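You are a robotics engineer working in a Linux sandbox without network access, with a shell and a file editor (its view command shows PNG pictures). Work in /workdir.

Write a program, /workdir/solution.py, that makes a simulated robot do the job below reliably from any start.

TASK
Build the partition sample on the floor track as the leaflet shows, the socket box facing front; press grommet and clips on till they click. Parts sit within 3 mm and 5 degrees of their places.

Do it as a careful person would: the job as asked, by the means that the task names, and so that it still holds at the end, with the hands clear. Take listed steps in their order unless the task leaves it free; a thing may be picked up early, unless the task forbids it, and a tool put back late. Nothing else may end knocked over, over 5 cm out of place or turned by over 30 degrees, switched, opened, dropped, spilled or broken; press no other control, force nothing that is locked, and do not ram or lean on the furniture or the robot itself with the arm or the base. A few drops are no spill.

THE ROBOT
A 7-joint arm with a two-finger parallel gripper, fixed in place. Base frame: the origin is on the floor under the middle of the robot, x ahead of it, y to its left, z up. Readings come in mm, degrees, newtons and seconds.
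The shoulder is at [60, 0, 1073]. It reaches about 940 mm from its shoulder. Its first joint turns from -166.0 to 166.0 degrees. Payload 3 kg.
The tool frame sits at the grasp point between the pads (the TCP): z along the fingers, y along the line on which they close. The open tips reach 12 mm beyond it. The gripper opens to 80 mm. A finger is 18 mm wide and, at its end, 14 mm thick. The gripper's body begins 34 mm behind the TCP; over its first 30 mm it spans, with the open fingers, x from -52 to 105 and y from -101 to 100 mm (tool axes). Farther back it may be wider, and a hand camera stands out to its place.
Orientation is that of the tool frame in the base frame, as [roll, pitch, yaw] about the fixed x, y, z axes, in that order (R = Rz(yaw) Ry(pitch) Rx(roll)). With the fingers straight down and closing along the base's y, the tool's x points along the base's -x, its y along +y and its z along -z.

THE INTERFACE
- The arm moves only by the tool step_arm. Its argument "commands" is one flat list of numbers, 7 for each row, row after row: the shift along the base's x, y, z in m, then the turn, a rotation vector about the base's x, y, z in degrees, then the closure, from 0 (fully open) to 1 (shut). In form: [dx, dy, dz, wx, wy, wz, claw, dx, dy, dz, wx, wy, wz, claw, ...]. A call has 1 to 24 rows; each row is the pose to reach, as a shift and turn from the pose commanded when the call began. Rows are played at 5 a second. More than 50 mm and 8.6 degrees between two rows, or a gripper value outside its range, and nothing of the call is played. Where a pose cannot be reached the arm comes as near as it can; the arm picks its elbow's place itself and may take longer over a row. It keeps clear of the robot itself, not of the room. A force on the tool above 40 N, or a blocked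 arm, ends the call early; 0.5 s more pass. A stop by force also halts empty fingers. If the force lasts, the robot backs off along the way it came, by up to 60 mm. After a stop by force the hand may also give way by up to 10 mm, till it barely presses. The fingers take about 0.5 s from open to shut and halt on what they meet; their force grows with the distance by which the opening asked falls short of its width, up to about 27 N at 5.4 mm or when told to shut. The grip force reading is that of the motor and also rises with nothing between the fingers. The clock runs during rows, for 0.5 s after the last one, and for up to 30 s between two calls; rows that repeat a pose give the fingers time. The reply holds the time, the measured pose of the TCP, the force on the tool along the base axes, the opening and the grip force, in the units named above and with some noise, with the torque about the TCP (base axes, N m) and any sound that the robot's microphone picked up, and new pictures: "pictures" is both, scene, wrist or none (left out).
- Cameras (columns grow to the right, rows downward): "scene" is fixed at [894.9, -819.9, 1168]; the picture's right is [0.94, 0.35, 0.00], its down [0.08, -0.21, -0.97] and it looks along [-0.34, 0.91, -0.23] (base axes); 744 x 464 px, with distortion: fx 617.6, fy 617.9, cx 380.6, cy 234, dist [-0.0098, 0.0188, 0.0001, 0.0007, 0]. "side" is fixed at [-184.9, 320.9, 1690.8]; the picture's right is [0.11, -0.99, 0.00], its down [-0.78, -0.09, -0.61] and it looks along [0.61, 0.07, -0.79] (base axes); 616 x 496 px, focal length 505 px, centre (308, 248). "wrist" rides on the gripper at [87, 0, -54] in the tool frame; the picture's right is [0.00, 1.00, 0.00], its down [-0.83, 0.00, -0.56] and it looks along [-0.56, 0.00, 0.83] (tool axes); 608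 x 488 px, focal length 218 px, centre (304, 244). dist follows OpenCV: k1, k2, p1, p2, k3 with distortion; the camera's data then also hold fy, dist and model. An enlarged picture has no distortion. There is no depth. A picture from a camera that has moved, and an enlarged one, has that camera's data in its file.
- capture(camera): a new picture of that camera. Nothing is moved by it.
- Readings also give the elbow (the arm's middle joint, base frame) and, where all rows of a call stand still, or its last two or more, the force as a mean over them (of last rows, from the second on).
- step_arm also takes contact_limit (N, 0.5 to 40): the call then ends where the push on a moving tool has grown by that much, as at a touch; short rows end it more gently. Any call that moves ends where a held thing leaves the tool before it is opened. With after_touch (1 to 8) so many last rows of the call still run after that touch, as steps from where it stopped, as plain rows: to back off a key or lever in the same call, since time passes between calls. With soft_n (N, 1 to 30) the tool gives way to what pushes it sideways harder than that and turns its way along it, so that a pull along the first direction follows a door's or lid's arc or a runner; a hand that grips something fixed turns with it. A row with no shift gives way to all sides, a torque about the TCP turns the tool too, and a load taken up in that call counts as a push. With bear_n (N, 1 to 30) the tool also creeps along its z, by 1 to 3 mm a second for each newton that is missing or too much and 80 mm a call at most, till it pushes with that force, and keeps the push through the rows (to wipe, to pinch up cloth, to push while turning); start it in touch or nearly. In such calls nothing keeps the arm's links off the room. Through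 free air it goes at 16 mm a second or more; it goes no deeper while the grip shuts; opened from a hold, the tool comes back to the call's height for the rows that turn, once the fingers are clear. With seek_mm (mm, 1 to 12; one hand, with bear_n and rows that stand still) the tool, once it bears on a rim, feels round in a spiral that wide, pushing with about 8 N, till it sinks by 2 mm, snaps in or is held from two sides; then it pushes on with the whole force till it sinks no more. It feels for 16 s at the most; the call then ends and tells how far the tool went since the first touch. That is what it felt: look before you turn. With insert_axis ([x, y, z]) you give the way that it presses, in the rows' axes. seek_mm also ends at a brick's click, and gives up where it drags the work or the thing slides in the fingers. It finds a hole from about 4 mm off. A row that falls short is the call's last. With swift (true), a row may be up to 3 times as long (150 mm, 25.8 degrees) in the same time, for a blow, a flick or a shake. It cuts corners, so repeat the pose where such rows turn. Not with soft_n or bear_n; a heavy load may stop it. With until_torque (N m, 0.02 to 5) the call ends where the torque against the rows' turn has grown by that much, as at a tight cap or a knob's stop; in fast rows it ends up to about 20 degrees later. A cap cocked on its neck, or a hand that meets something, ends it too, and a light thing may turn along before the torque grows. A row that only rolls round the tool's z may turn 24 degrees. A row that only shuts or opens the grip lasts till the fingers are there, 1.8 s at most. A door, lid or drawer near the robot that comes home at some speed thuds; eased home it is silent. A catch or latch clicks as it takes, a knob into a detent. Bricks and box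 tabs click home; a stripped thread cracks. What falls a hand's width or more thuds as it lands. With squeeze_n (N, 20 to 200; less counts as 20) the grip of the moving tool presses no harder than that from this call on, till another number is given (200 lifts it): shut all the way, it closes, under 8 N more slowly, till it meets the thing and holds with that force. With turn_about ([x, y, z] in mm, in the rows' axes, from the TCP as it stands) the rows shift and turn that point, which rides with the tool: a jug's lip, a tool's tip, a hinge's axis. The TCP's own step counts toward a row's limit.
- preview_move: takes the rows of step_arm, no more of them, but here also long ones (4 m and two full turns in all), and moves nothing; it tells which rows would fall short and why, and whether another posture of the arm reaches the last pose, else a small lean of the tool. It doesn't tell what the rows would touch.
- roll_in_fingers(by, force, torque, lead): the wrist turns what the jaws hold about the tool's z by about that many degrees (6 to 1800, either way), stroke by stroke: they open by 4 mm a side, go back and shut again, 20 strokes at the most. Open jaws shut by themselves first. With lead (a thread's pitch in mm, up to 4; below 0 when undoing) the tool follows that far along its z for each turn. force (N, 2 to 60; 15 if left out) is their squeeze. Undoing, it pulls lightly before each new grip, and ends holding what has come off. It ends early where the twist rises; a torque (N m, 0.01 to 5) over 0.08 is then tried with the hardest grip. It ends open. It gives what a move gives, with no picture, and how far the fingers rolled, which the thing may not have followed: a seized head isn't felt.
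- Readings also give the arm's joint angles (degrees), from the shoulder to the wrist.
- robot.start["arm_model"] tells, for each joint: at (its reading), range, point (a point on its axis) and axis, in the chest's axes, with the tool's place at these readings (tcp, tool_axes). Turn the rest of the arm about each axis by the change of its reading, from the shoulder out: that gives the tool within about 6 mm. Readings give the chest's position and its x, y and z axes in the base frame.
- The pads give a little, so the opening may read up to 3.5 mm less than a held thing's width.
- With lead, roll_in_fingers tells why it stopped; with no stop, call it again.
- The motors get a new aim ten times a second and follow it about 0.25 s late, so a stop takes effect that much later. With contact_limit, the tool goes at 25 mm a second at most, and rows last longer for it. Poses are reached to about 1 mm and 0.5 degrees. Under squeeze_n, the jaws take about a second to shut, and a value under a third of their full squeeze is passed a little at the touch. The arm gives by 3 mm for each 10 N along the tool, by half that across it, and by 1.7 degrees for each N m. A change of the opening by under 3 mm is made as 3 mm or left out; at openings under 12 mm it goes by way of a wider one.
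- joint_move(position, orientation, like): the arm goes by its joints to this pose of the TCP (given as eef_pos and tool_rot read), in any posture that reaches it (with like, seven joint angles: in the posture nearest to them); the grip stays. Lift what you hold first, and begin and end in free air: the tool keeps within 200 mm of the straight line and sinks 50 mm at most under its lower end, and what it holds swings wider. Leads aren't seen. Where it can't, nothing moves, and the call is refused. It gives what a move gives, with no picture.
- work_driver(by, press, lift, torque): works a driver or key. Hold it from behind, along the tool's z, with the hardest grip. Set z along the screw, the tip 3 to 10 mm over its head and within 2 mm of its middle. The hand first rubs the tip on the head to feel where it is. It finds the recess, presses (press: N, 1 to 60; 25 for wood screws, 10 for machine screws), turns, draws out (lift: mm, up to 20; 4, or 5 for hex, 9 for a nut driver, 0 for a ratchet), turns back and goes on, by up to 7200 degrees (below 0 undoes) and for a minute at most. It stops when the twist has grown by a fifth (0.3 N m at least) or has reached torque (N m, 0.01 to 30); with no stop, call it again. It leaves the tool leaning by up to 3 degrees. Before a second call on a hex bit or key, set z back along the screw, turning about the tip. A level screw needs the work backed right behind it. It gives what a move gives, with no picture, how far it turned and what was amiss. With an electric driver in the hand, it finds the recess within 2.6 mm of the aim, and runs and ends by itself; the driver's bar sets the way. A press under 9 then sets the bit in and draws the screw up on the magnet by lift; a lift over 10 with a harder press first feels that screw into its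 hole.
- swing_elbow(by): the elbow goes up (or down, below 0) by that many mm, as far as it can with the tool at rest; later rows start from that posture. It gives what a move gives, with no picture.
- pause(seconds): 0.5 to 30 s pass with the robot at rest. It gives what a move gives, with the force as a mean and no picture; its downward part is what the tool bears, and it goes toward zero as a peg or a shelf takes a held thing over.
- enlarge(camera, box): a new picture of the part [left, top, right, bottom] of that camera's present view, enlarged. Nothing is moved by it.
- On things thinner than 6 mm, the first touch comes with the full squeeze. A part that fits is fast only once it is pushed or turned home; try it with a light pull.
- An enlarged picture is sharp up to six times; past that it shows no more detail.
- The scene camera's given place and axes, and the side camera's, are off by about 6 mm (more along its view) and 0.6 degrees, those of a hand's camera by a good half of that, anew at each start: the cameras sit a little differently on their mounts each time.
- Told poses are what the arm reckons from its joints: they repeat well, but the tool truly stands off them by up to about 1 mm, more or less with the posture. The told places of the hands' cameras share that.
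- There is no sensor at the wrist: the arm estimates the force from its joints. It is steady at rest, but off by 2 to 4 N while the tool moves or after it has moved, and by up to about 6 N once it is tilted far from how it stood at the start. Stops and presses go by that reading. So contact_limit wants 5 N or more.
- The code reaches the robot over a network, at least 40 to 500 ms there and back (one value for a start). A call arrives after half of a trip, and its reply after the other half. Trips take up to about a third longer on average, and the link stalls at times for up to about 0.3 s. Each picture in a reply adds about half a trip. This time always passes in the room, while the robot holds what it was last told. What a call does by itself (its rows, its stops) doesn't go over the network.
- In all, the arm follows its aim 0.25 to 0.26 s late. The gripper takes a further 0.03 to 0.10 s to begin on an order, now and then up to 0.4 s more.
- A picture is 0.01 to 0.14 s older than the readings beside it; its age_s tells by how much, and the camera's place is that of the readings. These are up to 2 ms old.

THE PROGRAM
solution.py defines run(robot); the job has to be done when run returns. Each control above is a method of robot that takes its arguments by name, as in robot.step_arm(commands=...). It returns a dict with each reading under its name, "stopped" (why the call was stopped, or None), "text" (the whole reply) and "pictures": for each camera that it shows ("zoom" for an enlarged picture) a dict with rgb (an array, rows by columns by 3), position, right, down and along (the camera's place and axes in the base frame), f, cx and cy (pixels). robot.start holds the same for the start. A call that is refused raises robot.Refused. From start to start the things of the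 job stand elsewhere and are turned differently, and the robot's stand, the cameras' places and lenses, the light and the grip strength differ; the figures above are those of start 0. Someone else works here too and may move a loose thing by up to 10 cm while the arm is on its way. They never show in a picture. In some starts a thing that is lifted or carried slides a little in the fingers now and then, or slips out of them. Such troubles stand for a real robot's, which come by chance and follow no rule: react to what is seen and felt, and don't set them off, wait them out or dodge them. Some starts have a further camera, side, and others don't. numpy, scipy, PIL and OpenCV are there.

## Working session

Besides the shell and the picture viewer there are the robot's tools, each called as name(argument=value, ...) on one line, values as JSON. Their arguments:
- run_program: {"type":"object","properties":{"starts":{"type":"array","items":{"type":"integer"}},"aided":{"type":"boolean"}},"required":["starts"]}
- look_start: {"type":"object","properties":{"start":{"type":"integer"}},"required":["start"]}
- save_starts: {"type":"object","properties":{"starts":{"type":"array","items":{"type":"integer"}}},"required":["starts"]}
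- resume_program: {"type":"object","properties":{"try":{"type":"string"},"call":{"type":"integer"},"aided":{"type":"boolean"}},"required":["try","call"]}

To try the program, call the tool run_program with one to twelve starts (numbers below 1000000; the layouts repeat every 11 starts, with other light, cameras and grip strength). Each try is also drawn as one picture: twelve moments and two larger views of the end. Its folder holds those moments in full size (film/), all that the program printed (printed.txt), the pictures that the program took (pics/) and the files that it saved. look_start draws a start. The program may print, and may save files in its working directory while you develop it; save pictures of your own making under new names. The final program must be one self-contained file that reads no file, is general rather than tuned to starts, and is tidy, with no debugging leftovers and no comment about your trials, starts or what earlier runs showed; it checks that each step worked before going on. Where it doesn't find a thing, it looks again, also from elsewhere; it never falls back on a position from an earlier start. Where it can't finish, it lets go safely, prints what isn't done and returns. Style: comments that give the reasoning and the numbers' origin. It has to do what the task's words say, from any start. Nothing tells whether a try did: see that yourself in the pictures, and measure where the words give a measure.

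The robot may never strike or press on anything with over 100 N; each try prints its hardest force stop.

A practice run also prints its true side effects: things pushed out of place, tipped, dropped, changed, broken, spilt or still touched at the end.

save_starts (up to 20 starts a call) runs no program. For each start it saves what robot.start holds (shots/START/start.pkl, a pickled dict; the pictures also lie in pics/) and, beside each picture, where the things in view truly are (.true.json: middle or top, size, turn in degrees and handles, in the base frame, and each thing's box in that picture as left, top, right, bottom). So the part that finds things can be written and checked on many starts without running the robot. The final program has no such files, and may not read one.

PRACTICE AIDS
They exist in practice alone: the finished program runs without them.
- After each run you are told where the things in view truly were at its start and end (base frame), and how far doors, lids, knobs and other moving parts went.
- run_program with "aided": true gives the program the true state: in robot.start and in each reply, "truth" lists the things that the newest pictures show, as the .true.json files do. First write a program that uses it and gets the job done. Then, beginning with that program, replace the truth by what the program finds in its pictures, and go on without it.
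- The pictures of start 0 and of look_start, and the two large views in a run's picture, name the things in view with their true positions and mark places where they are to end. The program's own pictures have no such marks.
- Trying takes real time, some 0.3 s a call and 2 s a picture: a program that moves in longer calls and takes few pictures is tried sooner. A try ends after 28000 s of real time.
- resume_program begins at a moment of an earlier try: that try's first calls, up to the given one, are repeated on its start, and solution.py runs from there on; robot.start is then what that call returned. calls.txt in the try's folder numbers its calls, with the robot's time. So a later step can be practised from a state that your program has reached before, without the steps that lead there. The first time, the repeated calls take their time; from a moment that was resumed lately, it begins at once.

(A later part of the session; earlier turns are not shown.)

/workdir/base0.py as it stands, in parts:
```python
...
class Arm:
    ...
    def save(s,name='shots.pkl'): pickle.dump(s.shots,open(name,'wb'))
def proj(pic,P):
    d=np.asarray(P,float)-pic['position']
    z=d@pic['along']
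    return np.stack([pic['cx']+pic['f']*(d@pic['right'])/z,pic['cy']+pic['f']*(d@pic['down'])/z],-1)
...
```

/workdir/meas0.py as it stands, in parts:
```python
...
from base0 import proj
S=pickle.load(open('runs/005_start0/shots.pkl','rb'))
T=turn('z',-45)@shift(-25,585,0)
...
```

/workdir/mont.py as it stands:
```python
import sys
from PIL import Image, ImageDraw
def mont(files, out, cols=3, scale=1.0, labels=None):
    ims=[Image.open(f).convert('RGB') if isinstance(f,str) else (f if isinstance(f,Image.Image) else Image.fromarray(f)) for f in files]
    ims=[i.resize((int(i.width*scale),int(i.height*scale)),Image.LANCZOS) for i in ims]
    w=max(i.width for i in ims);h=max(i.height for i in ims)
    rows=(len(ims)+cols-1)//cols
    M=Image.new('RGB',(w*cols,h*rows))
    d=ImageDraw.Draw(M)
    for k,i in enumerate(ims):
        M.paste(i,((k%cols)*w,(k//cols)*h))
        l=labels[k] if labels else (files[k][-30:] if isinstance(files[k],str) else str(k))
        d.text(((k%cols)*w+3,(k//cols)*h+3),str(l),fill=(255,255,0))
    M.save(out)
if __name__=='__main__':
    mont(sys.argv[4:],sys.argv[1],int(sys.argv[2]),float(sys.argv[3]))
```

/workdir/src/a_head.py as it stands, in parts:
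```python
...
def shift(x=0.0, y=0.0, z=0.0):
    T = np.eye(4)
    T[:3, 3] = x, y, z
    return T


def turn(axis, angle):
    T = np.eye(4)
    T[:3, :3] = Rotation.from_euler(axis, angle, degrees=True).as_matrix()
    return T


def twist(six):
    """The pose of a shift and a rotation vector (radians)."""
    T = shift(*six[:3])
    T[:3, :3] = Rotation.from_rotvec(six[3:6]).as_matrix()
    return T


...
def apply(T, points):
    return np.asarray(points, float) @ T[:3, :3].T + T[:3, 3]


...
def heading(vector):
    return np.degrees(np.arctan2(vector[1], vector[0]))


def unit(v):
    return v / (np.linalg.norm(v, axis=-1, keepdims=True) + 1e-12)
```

View /workdir/v/a.png

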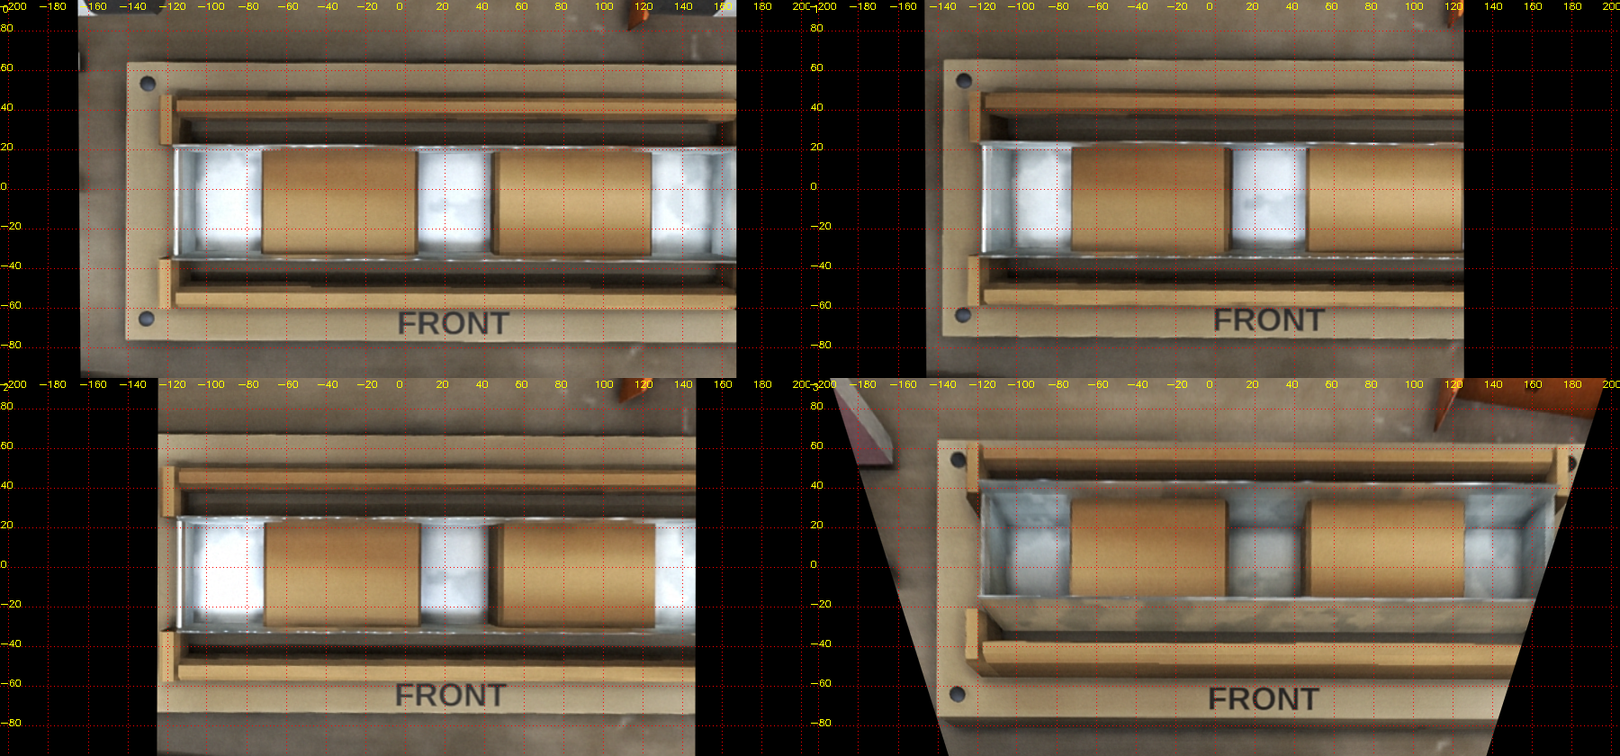

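```bash
cd /workdir; cat > src/b_shape.py <<'EOF'
# ---------------------------------------------------------------------------
# Shapes: convex solids (for hiding and for collisions) and the edges that a
# camera can see on them.
# ---------------------------------------------------------------------------


def block(xs, ys, zs):
    return np.array(list(itertools.product(xs, ys, zs)), float)


def drum(radius, zs, x=0.0, y=0.0):
    a = np.radians(np.arange(0, 360, 22.5))
    return np.array([(x + radius * c, y + radius * s, z)
                     for z in zs for c, s in zip(np.cos(a), np.sin(a))])


def both(value):
    return -value, value


def path(points, closed=False):
    """The straight edges that join these points in turn."""
    points = list(points)
    return list(zip(points, points[1:] + points[:1] if closed else points[1:]))


def frame(xs, ys, z):
    """The four edges of a level rectangle."""
    return path([(xs[0], ys[0], z), (xs[1], ys[0], z), (xs[1], ys[1], z), (xs[0], ys[1], z)], True)


def posts(corners, zs):
    return [((x, y, zs[0]), (x, y, zs[1])) for x, y in corners]


def cage(xs, ys, zs):
    """The twelve edges of a block."""
    return frame(xs, ys, zs[0]) + frame(xs, ys, zs[1]) + posts(itertools.product(xs, ys), zs)


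class Shape:
    """solids: corner lists; lines: pairs of ends; rings: (x, y, z, radius), level;
    tubes: (x, y, radius, low, high), upright, of which only the outline shows."""

    def __init__(self, solids, lines=(), rings=(), tubes=(), spacing=3.0, trim=1.5):
        self.solids, self.tubes, self.spacing = solids, tubes, spacing
        self.faces = [np.unique(ConvexHull(s).equations.round(6), axis=0) for s in solids]
        self.corners = np.vstack(solids)
        self.low, self.high = self.corners.min(0), self.corners.max(0)
        self.middle = (self.low + self.high) / 2
        self.radius = np.linalg.norm(self.corners - self.middle, axis=1).max()
        marks = [np.zeros((0, 7))]
        for a, b in np.array(lines, float):
            length = np.linalg.norm(b - a)
            n = max(1, int((length - 2 * trim) / spacing))
            at = trim + (np.arange(n) + 0.5) / n * (length - 2 * trim)
            marks.append(np.c_[a + np.outer(at, unit(b - a)), np.tile(unit(b - a), (n, 1)), np.full(n, len(marks))])
        for x, y, z, r in rings:
            a = np.linspace(0, 2 * np.pi, max(12, int(4 * np.pi * r / spacing)), endpoint=False)
            marks.append(np.c_[x + r * np.cos(a), y + r * np.sin(a), z + 0 * a,
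                               -np.sin(a), np.cos(a), 0 * a, np.full(len(a), len(marks))])
        self.marks = np.vstack(marks)

    def edges(self, eye):
        """Points on the edges and their directions, for an eye at this place in the shape's frame."""
        marks = [self.marks]
        for x, y, r, low, high in self.tubes:
            far = np.hypot(eye[0] - x, eye[1] - y)
            z = np.arange(low + 1, high - 0.9, self.spacing / 2)
            for a in both(np.arccos(r / far)) if far > 1.5 * r else ():
                a += np.arctan2(eye[1] - y, eye[0] - x)
                marks.append(np.c_[np.tile([x + r * np.cos(a), y + r * np.sin(a)], (len(z), 1)), z,
                                   np.tile([0, 0, 1, 0], (len(z), 1))])
        marks = np.vstack(marks)
        return marks[:, :3], marks[:, 3:6], marks[:, 6]

    def cut(self, eye, points, grow):
        """Where each ray from the eye (0) through a point (1) first meets the shape; inf if never."""
        rays = points - eye
        first = np.full(len(points), np.inf)
        for faces in self.faces:
            start = faces[:, :3] @ eye + faces[:, 3] - grow
            slope = rays @ faces[:, :3].T
            at = -start / np.where(np.abs(slope) < 1e-9, 1e-9, slope)
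            enter = np.where(slope < -1e-9, at, 0).max(1)
            leave = np.where(slope >= -1e-9, at, np.inf).min(1)
            first = np.where(enter < leave, np.minimum(first, enter), first)
        return first

    def gap(self, points):
        """How far each point lies outside the shape (a little low near corners)."""
        return np.min([(points @ f[:, :3].T + f[:, 3]).max(1) for f in self.faces], axis=0)


class Thing:
    """A shape at a pose in the base frame, or in the tool's frame while it is held."""

    def __init__(self, shape, pose, held=False):
        self.shape, self.pose, self.held = shape, pose, held

    def pose_in(self, view):
        return view.tool @ self.pose if self.held else self.pose

    @property
    def middle(self):
        return apply(self.pose, self.shape.middle)


# The hand in the tool's frame: the data sheet's figures, rounded outward.
PALM = Shape([
    np.vstack([block(both(21), both(102), [-34]), block(both(32), both(102), [-108])]),
    block((-53, -25), both(18), (-84, -42)),
    block((-46, 46), (-90, 46), (-260, -108)),
    block((-20, 45), (40, 105), (-125, -75))])
CAMERA = Shape([block((74, 113), both(22), (-88, -48)),
                np.vstack([block([28], both(8), (-103, -87)), block([80], both(8), (-84, -68))])])


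def fingers(width):
    solids = []
    for side in both(1):
        def ys(inner, outer):
            return side * (width / 2 + inner), side * (width / 2 + outer)
        solids += [block(both(9), ys(0, 14), (-6, 12)),
                   np.vstack([block(both(9), ys(5, 14), [-6]), block(both(10.5), ys(11, 25), [-23])]),
                   block(both(10.5), ys(10, 25), (-34, -23))]
    return Shape(solids)


EOF
cat > src/d_view.py <<'EOF'
# ---------------------------------------------------------------------------
# Seeing: a shape's edges are laid over the pictures and moved till they match.
# ---------------------------------------------------------------------------


class Mount:
    """How the hand camera truly sits against its told pose: a shift and a rotation vector."""

    def __init__(self):
        self.six = np.zeros(6)
        self.spread = np.r_[[4.0] * 3, [np.radians(0.4)] * 3]     # from the data sheet


class View:
    """One picture with its camera. tool and width are the hand's, if the camera rides on it."""

    def __init__(self, picture, mount=None, tool=None, width=None):
        self.rgb = np.ascontiguousarray(picture['rgb'])
        self.f, self.centre = picture['f'], np.array([picture['cx'], picture['cy']])
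        self.told = shift(*picture['position'])
        axes = np.array([picture[k] for k in ('right', 'down', 'along')]).T
        self.told[:3, :3] = Rotation.from_matrix(axes).as_matrix()
        self.mount, self.tool = mount, tool
        self.hand = [] if tool is None else [Thing(PALM, tool), Thing(fingers(width), tool)]
        # The logarithm makes an edge in shadow count like one in the light.
        self.image = np.log(self.rgb.astype(np.float32) + 25)
        # Grain, as the typical slope of the smoothed picture.
        slope = np.diff(cv2.GaussianBlur(self.image, (0, 0), 1.2), axis=1)
        self.grain = float(np.median(np.linalg.norm(slope, axis=2)))

    @property
    def camera(self):
        return self.told if self.mount is None else self.told @ twist(self.mount.six)

    def project(self, points):
        """Pixel places (0, 0 is the middle of the first pixel) and depths."""
        local = apply(inv(self.camera), points)
        depth = local[..., 2]
        return self.centre - 0.5 + self.f * local[..., :2] / np.maximum(depth, 1e-3)[..., None], depth

    def inside(self, pixels, margin=2):
        rows, columns = self.rgb.shape[:2]
        return ((pixels >= margin) & (pixels <= (columns - 1 - margin, rows - 1 - margin))).all(-1)

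    def rays(self, pixels):
        local = np.c_[(pixels - self.centre + 0.5) / self.f, np.ones(len(pixels))]
        return local @ self.camera[:3, :3].T

    def hidden(self, points, things, grow):
        """Which points have one of these things between them and the camera."""
        eye = self.camera[:3, 3]
        out = np.zeros(len(points), bool)
        rays = unit(points - eye)
        for thing in things:
            pose = thing.pose_in(self)
            to = apply(pose, thing.shape.middle) - eye
            near = (np.linalg.norm(np.cross(rays, to), axis=1) < thing.shape.radius + abs(grow)) & ~out
            if near.any():
                back = inv(pose)
                out[near] = thing.shape.cut(apply(back, eye), apply(back, points[near]), grow) < 1
        return out


def read(image, pixels):
    """The picture's values at these places (rows by columns by 2), interpolated."""
    pixels = pixels.astype(np.float32)
    return cv2.remap(image, pixels[..., 0], pixels[..., 1], cv2.INTER_LINEAR, borderMode=cv2.BORDER_REPLICATE)


class Trace:
    """The picture's edges that lie within reach (mm) of a thing's own edges, looked for across them."""

    PEAKS = 5

    def __init__(self, thing, view, others, reach):
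        self.thing, self.view = thing, view
        pose = thing.pose_in(view)
        local, along, line = thing.shape.edges(apply(inv(pose), view.camera[:3, 3]))
        points = apply(pose, local)
        pixels, depth = view.project(points)
        tangent = view.project(apply(pose, local + along))[0] - pixels
        scale = view.f / np.maximum(depth, 1)
        # An edge that points at the camera has no direction in the picture.
        keep = (depth > 20) & view.inside(pixels, 4) & (np.linalg.norm(tangent, axis=1) > 0.2 * scale)
        keep[keep] = ~view.hidden(points[keep], [thing], -0.12)
        keep[keep] = ~view.hidden(points[keep], [o for o in others if o is not thing], -0.3)
        keep[keep] = ~view.hidden(points[keep], view.hand, 1.5)
        self.local, self.line, self.pixels, self.scale = local[keep], line[keep], pixels[keep], scale[keep]
        self.count = int(keep.sum())
        if not self.count:
            return
        tangent = unit(tangent[keep])
        self.normal = tangent[:, ::-1] * (-1, 1)
        half = int(np.clip(reach * np.median(self.scale), 2, 40)) + 3
        across = np.arange(-half, half + 1.0)
        profile = np.mean([read(view.image, (self.pixels + step * tangent)[:, None]
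                                + across[:, None] * self.normal[:, None]) for step in range(-3, 4)], axis=0)
        slope = np.linalg.norm(ndimage.gaussian_filter1d(profile, 0.9, axis=1, order=1), axis=2)
        left, mid, right = slope[:, :-2], slope[:, 1:-1], slope[:, 2:]
        floor = max(0.008, 2.2 * view.grain)
        strength = np.where((mid > left) & (mid >= right) & (mid > floor), mid, 0)
        place = across[1:-1] + 0.5 * (left - right) / np.minimum(left - 2 * mid + right, -1e-9)
        best = np.argsort(-strength, axis=1)[:, :self.PEAKS]
        strength = np.take_along_axis(strength, best, 1)
        self.offsets = np.take_along_axis(place, best, 1)
        self.trust = strength ** 2 / (strength ** 2 + (2 * floor) ** 2)

    def match(self, slack):
        """For each point: the miss (mm) to the likeliest edge, its weight, and the point in the camera's frame."""
        view = self.view
        seen = apply(inv(view.camera) @ self.thing.pose_in(view), self.local)
        pixels = view.centre - 0.5 + view.f * seen[:, :2] / seen[:, 2:]
        misses = (self.offsets - ((pixels - self.pixels) * self.normal).sum(1)[:, None]) / self.scale[:, None]
        slack = np.maximum(slack, 0.8 / self.scale)[:, None]
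        weights = self.trust * np.exp(-0.5 * np.minimum((misses / slack) ** 2, 60))
        best = weights.argmax(1)[:, None]
        return np.take_along_axis(misses, best, 1)[:, 0], np.take_along_axis(weights, best, 1)[:, 0], seen

    def slopes(self, seen):
        """How a shift of each point, in the camera's frame, moves it across its edge."""
        return np.c_[self.normal, -(self.normal * seen[:, :2]).sum(1) / seen[:, 2]]


def agreement(thing, views, others=(), slack=0.5):
    """The share of a thing's visible edges that the pictures bear out, and how many points were judged."""
    traces = [t for t in (Trace(thing, v, others, 2 * slack) for v in views) if t.count]
    count = sum(t.count for t in traces)
    return sum(t.match(slack)[1].sum() for t in traces) / max(count, 1), count


def fit(jobs, views, others=(), slacks=(2.0, 1.0, 0.5, 0.25), mount=None, wobble=0.0):
    """Moves things till their edges lie on those in the pictures.

    jobs: (thing, frame, spread): the thing may shift along and turn about the axes of frame
    (given in the thing's own), by about spread (three mm, three degrees).
    With mount, the camera's seat is fitted too; wobble (mm) lets each view stand off its told place.
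    Returns the covariance of all unknowns."""
    spread = [np.r_[s[:3], np.radians(s[3:])] for _, _, s in jobs]
    spread = np.concatenate(spread + [mount.spread if mount else np.zeros(6), np.full(3 * len(views), wobble)])
    stiffness = 1 / np.maximum(spread, 1e-7) ** 2
    state = np.zeros(len(spread))
    seat = 6 * len(jobs)
    if mount:
        state[seat:seat + 6] = mount.six
    told = [v.told.copy() for v in views]
    normal = np.diag(stiffness)
    for slack in slacks:
        traces = [(j, k, Trace(job[0], v, others, 2.5 * slack))
                  for j, job in enumerate(jobs) for k, v in enumerate(views)]
        for _ in range(4):
            normal, pull = np.diag(stiffness), -stiffness * state
            for j, k, trace in traces:
                if not trace.count:
                    continue
                thing, axes, _ = jobs[j]
                miss, weight, seen = trace.match(slack)
                slope = trace.slopes(seen)
                camera = trace.view.camera
                own = slope @ (inv(camera) @ thing.pose_in(trace.view) @ axes)[:3, :3]
                rows = np.c_[own, np.cross(apply(inv(axes), trace.local), own),
                             -slope, -np.cross(seen, slope), -(slope @ camera[:3, :3].T) * (not thing.held)]
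                index = np.r_[6 * j + np.arange(6), seat + np.arange(6), seat + 6 + 3 * k + np.arange(3)]
                # Neighbouring points share their errors: about 15 mm of edge make one measurement.
                weight = weight * thing.shape.spacing / 15 / np.maximum(0.5 * slack, 0.4 / trace.scale) ** 2
                normal[np.ix_(index, index)] += rows.T @ (rows * weight[:, None])
                pull[index] += rows.T @ (weight * miss)
            step = np.linalg.solve(normal, pull)
            state += step
            for j, (thing, axes, _) in enumerate(jobs):
                thing.pose = thing.pose @ axes @ twist(step[6 * j:6 * j + 6]) @ inv(axes)
            if mount:
                mount.six = state[seat:seat + 6].copy()
            for k, view in enumerate(views):
                view.told = shift(*state[seat + 6 + 3 * k:][:3]) @ told[k]
    for view, pose in zip(views, told):
        view.told = pose
    return np.linalg.inv(normal)


EOF
cat > dev.py <<'EOF'
import glob,pickle,sys,time
for f in sorted(glob.glob('/workdir/src/*.py')): exec(compile(open(f).read(),f,'exec'))
from mont import mont
np.set_printoptions(precision=2,suppress=True,linewidth=170)
def overlay(view,things,others=(),slack=0.4,k=1,crop=False):
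    im=cv2.resize(view.rgb,None,fx=k,fy=k,interpolation=cv2.INTER_CUBIC)
    for th in things:
        t=Trace(th,view,others,1.0)
        if not t.count: continue
        m,w,_=t.match(slack)
        for p,ww in zip(t.pixels,w):
            c=tuple(int(x) for x in ((p+.5)*k-.5)*16)
            cv2.circle(im,c,14,(0,255,0) if ww>.3 else (255,0,0),-1,cv2.LINE_AA,4)
    return im
def oldviews(S,mount):
    out=[]
    for s in S:
        T=np.eye(4);T[:3,:3]=s['R'];T[:3,3]=s['p']
        out.append(View(s['pic'],mount,T,80))
    return out
def section(views,pose,axis,rng,a,b,k=12,step=2.0):
    """votes for edges parallel to axis, over the cross-section a x b"""
    oth=[i for i in range(3) if i!=axis]
    A,Bv=np.meshgrid(np.arange(a[0],a[1],1/k),np.arange(b[1],b[0],-1/k))
    tot=np.zeros(A.shape);cnt=np.zeros(A.shape)
    for v in views:
        g=cv2.GaussianBlur(v.image,(0,0),.7)
        acc=np.zeros(A.shape+(3,));n=np.zeros(A.shape)
        for t in np.arange(rng[0],rng[1],step):
            L=np.zeros(A.shape+(3,));L[...,axis]=t;L[...,oth[0]]=A;L[...,oth[1]]=Bv
            px,_=v.project(apply(pose,L)); L[...,axis]+=1
            tg=unit(v.project(apply(pose,L))[0]-px); nr=tg[...,::-1]*(-1,1)
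            ok=v.inside(px)
            acc+=(read(g,px+.5*nr)-read(g,px-.5*nr))*ok[...,None]; n+=ok
        e=np.linalg.norm(acc,axis=2)/np.maximum(n,1)
        e=e/(e+.04)
        tot+=e*(n>2);cnt+=(n>2)
    im=tot/np.maximum(cnt,1); im=(np.clip(im/im.max(),0,1)**2*255).astype(np.uint8)
    im=cv2.cvtColor(im,cv2.COLOR_GRAY2RGB)
    st=5 if k>=8 else 10
    for x in range(int(np.ceil(a[0]/st))*st,int(a[1]),st):
        px=int((x-a[0])*k); im[::6,px]=(255,0,0); cv2.putText(im,str(x),(px-10,10),0,.35,(255,255,0))
    for y in range(int(np.floor(b[0]/st)+1)*st,int(b[1]),st):
        py=int((b[1]-y)*k); im[py,::6]=(255,0,0); cv2.putText(im,str(y),(0,py),0,.35,(255,255,0))
    return im
def edge_offsets(thing,views,others=(),slack=.6):
    """per-edge offsets (thing frame) and ring radius changes"""
    tr=[t for t in (Trace(thing,v,others,2.5*slack) for v in views) if t.count]
    M=thing.shape.marks
    for ln in np.unique(M[:,6]):
        mk=M[M[:,6]==ln]; ring=np.ptp(mk[:,3])>.5; c=mk[:,:3].mean(0)
        J=[];r=[];w=[]
        for t in tr:
            m,ww,seen=t.match(slack); s=t.line==ln
            own=(t.slopes(seen)@(inv(t.view.camera)@thing.pose_in(t.view))[:3,:3])[s]
            J.append(np.c_[own,(own*unit(t.local[s]-c)).sum(1)*ring]);r.append(m[s]);w.append(ww[s])
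        J=np.vstack(J);r=np.concatenate(r);w=np.concatenate(w)
        if not len(w): print(int(ln),'unseen',c); continue
        ww=w
        for _ in range(6):
            x=np.linalg.solve(J.T@(J*ww[:,None])+.05*np.eye(4),J.T@(ww*r)); e=r-J@x; ww=np.sqrt(w)/(1+(e/.15)**2)
        print(int(ln),'ring' if ring else 'line',c,('r=%.2f'%np.linalg.norm(mk[0,:3]-c)) if ring else 'xyz'[np.abs(mk[0,3:6]).argmax()],'->',c+x[:3],('r=%.2f'%(np.linalg.norm(mk[0,:3]-c)+x[3])) if ring else '','n',len(w),'w %.2f'%w.mean(),'mad %.2f'%np.median(np.abs(e[w>.1])) if (w>.1).any() else '')
EOF
cat > meas1.py <<'EOF'
from dev import *
S=pickle.load(open('runs/005_start0/shots.pkl','rb'))
m=Mount(); V=oldviews(S,m)
sh=Shape([block(both(165),both(70),(0,16)),block(both(140),both(50),(16,34))],frame(both(165),both(70),16),[(x,y,16,4) for x in both(154) for y in both(59)])
b=Thing(sh,turn('z',-45)@shift(0,580,740))
vs=[v for i,v in enumerate(V[:40]) if i%5]
t0=time.time()
C=fit([(b,np.eye(4),[10,10,5,0,0,3])],vs,slacks=(3,2,1.5,1,.7,.5,.3),mount=m,wobble=.3)
print(time.time()-t0,(turn('z',45)@b.pose)[:3,3],heading(b.pose[:,0]),m.six[:3],np.degrees(m.six[3:]),np.sqrt(np.diag(C))[:12])
edge_offsets(b,vs)
pickle.dump((b.pose,m.six),open('cal0.pkl','wb'))
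print([round(v.grain,4) for v in vs[:8]])
EOF
python3 meas1.py
```

```text
0.5755798816680908 [  0.07 580.84 741.22] -44.968530847235634 [-0.38  1.41 -0.62] [-0.17 -0.04 -0.29] [0.08 0.07 0.26 0.   0.   0.   0.2  0.18 0.25 0.   0.   0.  ]
1 line [ -0. -70.  16.] x -> [  0.   -70.05  15.74]  n 1350 w 0.96 mad 0.08
2 line [165.  -0.  16.] y -> [165.14  -0.    15.84]  n 148 w 0.72 mad 0.20
3 line [ 0. 70. 16.] x -> [ 0.   70.02 15.89]  n 1575 w 0.97 mad 0.06
4 line [-165.    0.   16.] y -> [-165.1    -0.     15.88]  n 601 w 0.96 mad 0.07
5 ring [-154.  -59.   16.] r=4.00 -> [-154.19  -59.07   16.47] r=3.91 n 206 w 0.82 mad 0.13
6 ring [-154.   59.   16.] r=4.00 -> [-154.14   59.06   16.69] r=3.88 n 196 w 0.74 mad 0.12
7 ring [154. -59.  16.] r=4.00 -> [153.74 -58.95  16.78] r=3.91 n 56 w 0.74 mad 0.15
8 ring [154.  59.  16.] r=4.00 -> [153.94  58.97  16.75] r=3.93 n 92 w 0.69 mad 0.18
[0.0068, 0.0059, 0.0054, 0.0058, 0.0071, 0.0061, 0.0054, 0.006]
```

```bash
cd /workdir; cat > meas2.py <<'EOF'
from dev import *
S=pickle.load(open('runs/005_start0/shots.pkl','rb'))
m=Mount(); V=oldviews(S,m)
pose,m.six=pickle.load(open('cal0.pkl','rb')); pose=pose@shift(0,0,-.15)
vs=[v for i,v in enumerate(V[:40]) if i%5>1]
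a=section(vs,pose,0,(-70,-40),(-58,58),(10,50),k=14,step=6)
b=section(vs,pose,1,(-15,15),(-145,-85),(10,50),k=14,step=6)
c=section(vs,pose,1,(-15,15),(-28,28),(10,50),k=14,step=6)
d=section(vs,pose,1,(-38,-28),(-150,-120),(10,50),k=14,step=2)
from PIL import Image
Image.fromarray(np.vstack([a,np.hstack([b,c])[:,:a.shape[1]]])).save('v/a.png')
Image.fromarray(d).save('v/b.png')
EOF
time python3 meas2.py
```

```text
real	0m39.568s
user	0m39.393s
sys	0m1.425s
```

View /workdir/v/a.png

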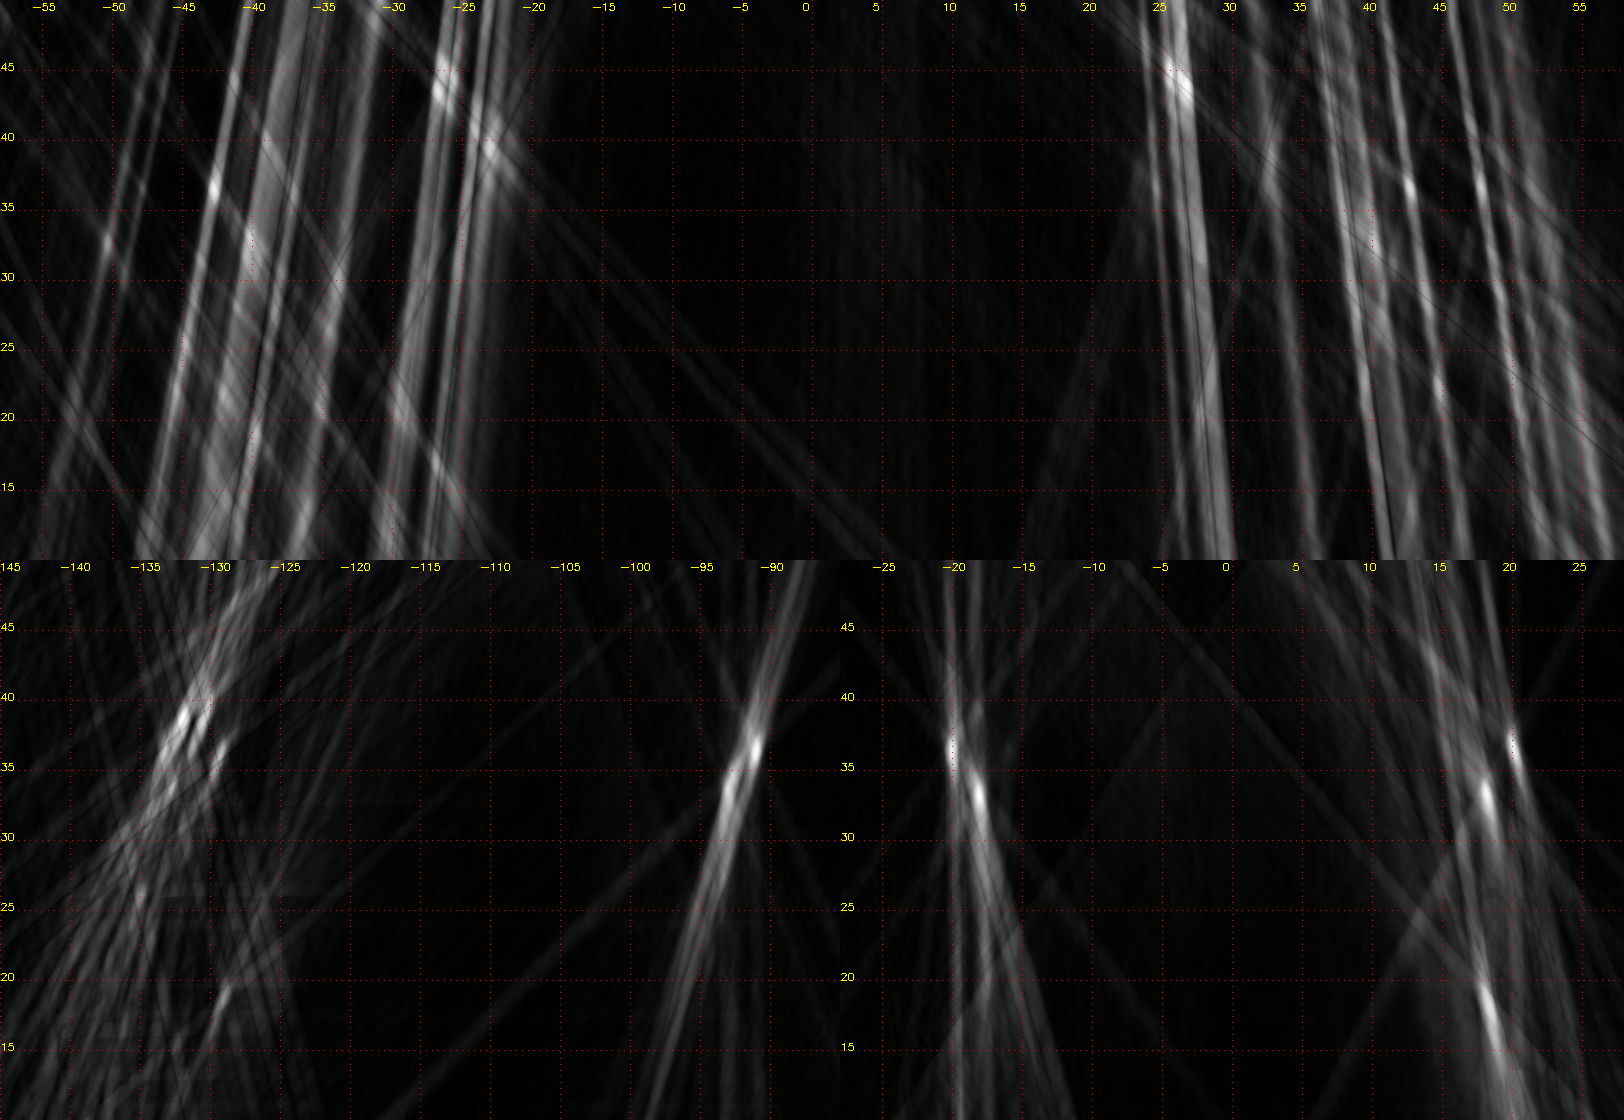

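```bash
cd /workdir; cat > src/c_parts.py <<'EOF'
# ---------------------------------------------------------------------------
# The kit. Sizes were measured on enlarged pictures of the parts. Each shape has
# its origin in the middle of its foot and stands as it does in the finished
# sample: x along the track to the right, y to the back, z up.
# ---------------------------------------------------------------------------


def make_base():
    solids = [block(both(165), both(70), (0, 16)), block(both(131), both(25), (16, 18))]
    lines = frame(both(165), both(70), 16)
    for s in both(1):
        solids += [
            block(both(131), (s * 24.8, s * 26.4), (16, 44)),                      # the track's flange
            np.vstack([block(both(132), (s * 40.2, s * 50.2), (16, 32)),           # the board's rail
                       block(both(132), (s * 42.8, s * 47.8), [36])]),
            np.vstack([block((s * 18.1, s * 92.9), both(24.8), (18, 33)),          # the block of a bay
                       block((s * 20, s * 91), both(24.8), [36])]),
            block((s * 129.1, s * 132), both(24.8), (18, 37))]                     # the track's end
        solids += [block((s * 132, s * 141), (t * 26.5, t * 50.2), (16, 38)) for t in both(1)]
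        lines += [((-130, s * y, z), (130, s * y, z)) for y, z in ((42.8, 36), (47.8, 36))]
        lines += [((s * x, -23, z), (s * x, 23, z)) for x, z in ((18.1, 33), (20, 36), (91, 36), (92.9, 33))]
    screws = [(x, y, 16.8, 3.9) for x in both(154) for y in both(59)]
    return Shape(solids, lines, screws, spacing=4)


def make_stud():
    """A channel that opens toward +x."""
    x, y, lip, t, top = 17.5, 24, 18, 1.2, 130
    solids = [block((-x, t - x), both(y), (0, top))]
    for s in both(1):
        solids += [block(both(x), (s * y, s * (y - t)), (0, top)), block((x - t, x), (s * y, s * lip), (0, top))]
    outer = [(x, lip), (x, y), (-x, y), (-x, -y), (x, -y), (x, -lip)]
    inner = [(x - t, lip), (x - t, y - t), (t - x, y - t), (t - x, t - y), (x - t, t - y), (x - t, -lip)]
    lines = posts(outer, (0, top))
    for outline, z in ((outer, 0), (outer, top), (inner, top)):
        lines += path((a, b, z) for a, b in outline)
    return Shape(solids, lines, spacing=2.5, trim=1)


def make_box():
    """Open toward -y, with the conduit's collar on top."""
    body = both(37), both(23.5), (0, 74)
    return Shape([block(*body), drum(14, (74, 85))], cage(*body), [(0, 0, 85, 14), (0, 0, 85, 12.7)])


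def make_wool():
    body = both(36.5), both(23), (0, 107)
    return Shape([block(*body)], cage(*body), trim=6)


def make_head():
    """A channel that opens downward, with the grommet's hole and two pins for the clips."""
    x, y, top = 131, 26.4, 26
    solids = [block(both(x), both(y), (top - 2, top))] + [drum(2.5, (top, 34), at) for at in both(100)]
    solids += [block(both(x), (s * y, s * (y - 1.6)), (0, top)) for s in both(1)]
    lines = frame(both(x), both(y), top) + posts(itertools.product(both(x), both(y)), (0, top))
    lines += [((-x, s, 0), (x, s, 0)) for s in both(y)]
    return Shape(solids, lines, [(55.5, 0, top, 13.5)])


def make_grommet():
    return Shape([drum(17.5, (7, 16)), drum(13, (0, 7))], (), [(0, 0, 16, 17.5), (0, 0, 16, 13), (0, 0, 7, 17.5)],
                 [(0, 0, 17.5, 7, 16)], spacing=2)


def make_conduit():
    return Shape([drum(10, (0, 90))], (), [(0, 0, 90, 10), (0, 0, 90, 8.2), (0, 0, 0, 10)], [(0, 0, 10, 0, 90)])


def make_board(window):
    body = both(131), both(6.25), (0, 134)
    lines = cage(*body)
    for y in body[1] if window else ():
        lines += path([(25.5, y, 43), (85.5, y, 43), (85.5, y, 103), (25.5, y, 103)], True)
    return Shape([block(*body)], lines, spacing=4)


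def make_clip():
    """A bridge across the partition; its legs taper at their ends."""
    x, y, inner, back, top = 11, 44.4, 40.2, 21, 31
    solids = [block(both(x), both(y), (back, top))]
    outline = [(-y, 0), (-y, top), (y, top), (y, 0), (y - 1, 0), (inner, 8), (inner, back),
               (-inner, back), (-inner, 8), (1 - y, 0)]
    lines = [((-x, a, b), (x, a, b)) for a, b in outline[:4]]
    for s in both(1):
        solids.append(np.vstack([block(both(x), (s * y, s * inner), (8, back)), block(both(x), (s * y, s * (y - 1)), [0])]))
        lines += [edge for edge in path(((s * x, a, b) for a, b in outline), True)
                  if np.linalg.norm(np.subtract(*edge)) > 3]
    return Shape(solids, lines, [(0, 0, top, 3)], spacing=2, trim=1)


BASE = make_base()
SHAPES = {'stud': make_stud(), 'box': make_box(), 'wool': make_wool(), 'head': make_head(),
          'grommet': make_grommet(), 'conduit': make_conduit(), 'green': make_board(True),
          'pink': make_board(False), 'clip': make_clip()}


EOF
cat > meas3.py <<'EOF'
from dev import *
S=pickle.load(open('runs/005_start0/shots.pkl','rb'))
m=Mount(); V=oldviews(S,m)
pose,m.six=pickle.load(open('cal0.pkl','rb'))
b=Thing(BASE,pose)
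vs=[v for i,v in enumerate(V[:40]) if i%5]
fit([(b,np.eye(4),[10,10,5,0,0,3])],vs,slacks=(1,.7,.5,.3),mount=m,wobble=.3)
print((turn('z',45)@b.pose)[:3,3],heading(b.pose[:,0]),m.six[:3],np.degrees(m.six[3:]))
pickle.dump((b.pose,m.six),open('cal1.pkl','wb'))
Z=b.pose[2,3]
P=lambda x,y,z,a: shift(x,y,z)@turn('z',a)
T={'grommet':(P(476,179,Z,0),[40,41,42]),'clip':(P(380,161,Z+11,-118+180)@turn('y',90)@shift(0,0,-15.5),[43,44,45]),'conduit':(P(598,173,Z+8,0),[46,47,48]),'box':(P(700,51,Z,100),[49,50,51]),
'wool':(P(785,283,Z,-178),[52,53,54]),'head':(P(248,383,Z,-51),[55,56,57]),'stud':(P(109,526,Z,-143),[58,59,60]),'green':(P(186,646,Z+8,-45),[61,62,63])}
ims=[]
for k,(p,ix) in T.items():
    th=Thing(SHAPES[k],p); vv=[V[i] for i in ix]
    fit([(th,inv(p)@shift(*p[:3,3]),[5,5,0,0,0,3])],vv,slacks=(2,1.5,1,.7,.5),wobble=.3)
    print(k,th.middle,heading(th.pose[:,1])-90,agreement(th,vv))
    ims+=[overlay(v,[th]) for v in vv[:2]]
mont(ims,'v/a.png',4,.8)
EOF
time python3 meas3.py
```

```text
[  0.11 580.79 741.37] -45.04124168782477 [-0.03  1.11 -0.66] [-0.23 -0.1  -0.22]
grommet [476.35 179.86 749.37] -2.3013385215486863 (np.float64(0.5917751172029193), 753)
clip [381.08 162.44 752.37] 61.34855327976487 (np.float64(0.3178720323900794), 632)
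conduit [598.02 173.9  794.37] -0.0242189602279268 (np.float64(0.6535268314369488), 525)
box [700.1   51.57 783.87] -259.78847705508963 (np.float64(0.6323074608201869), 747)
wool [785.44 281.99 794.87] -178.96742373632395 (np.float64(0.40144822837714156), 436)
head [247.7  383.88 758.37] -50.8702139088056 (np.float64(0.7450179049341512), 904)
stud [109.13 526.86 806.37] -143.00428934676677 (np.float64(0.558924393053463), 1077)
green [186.52 645.68 816.37] -45.106915687172965 (np.float64(0.5895233980136168), 773)
real	0m5.023s
user	0m4.646s
sys	0m0.584s
```

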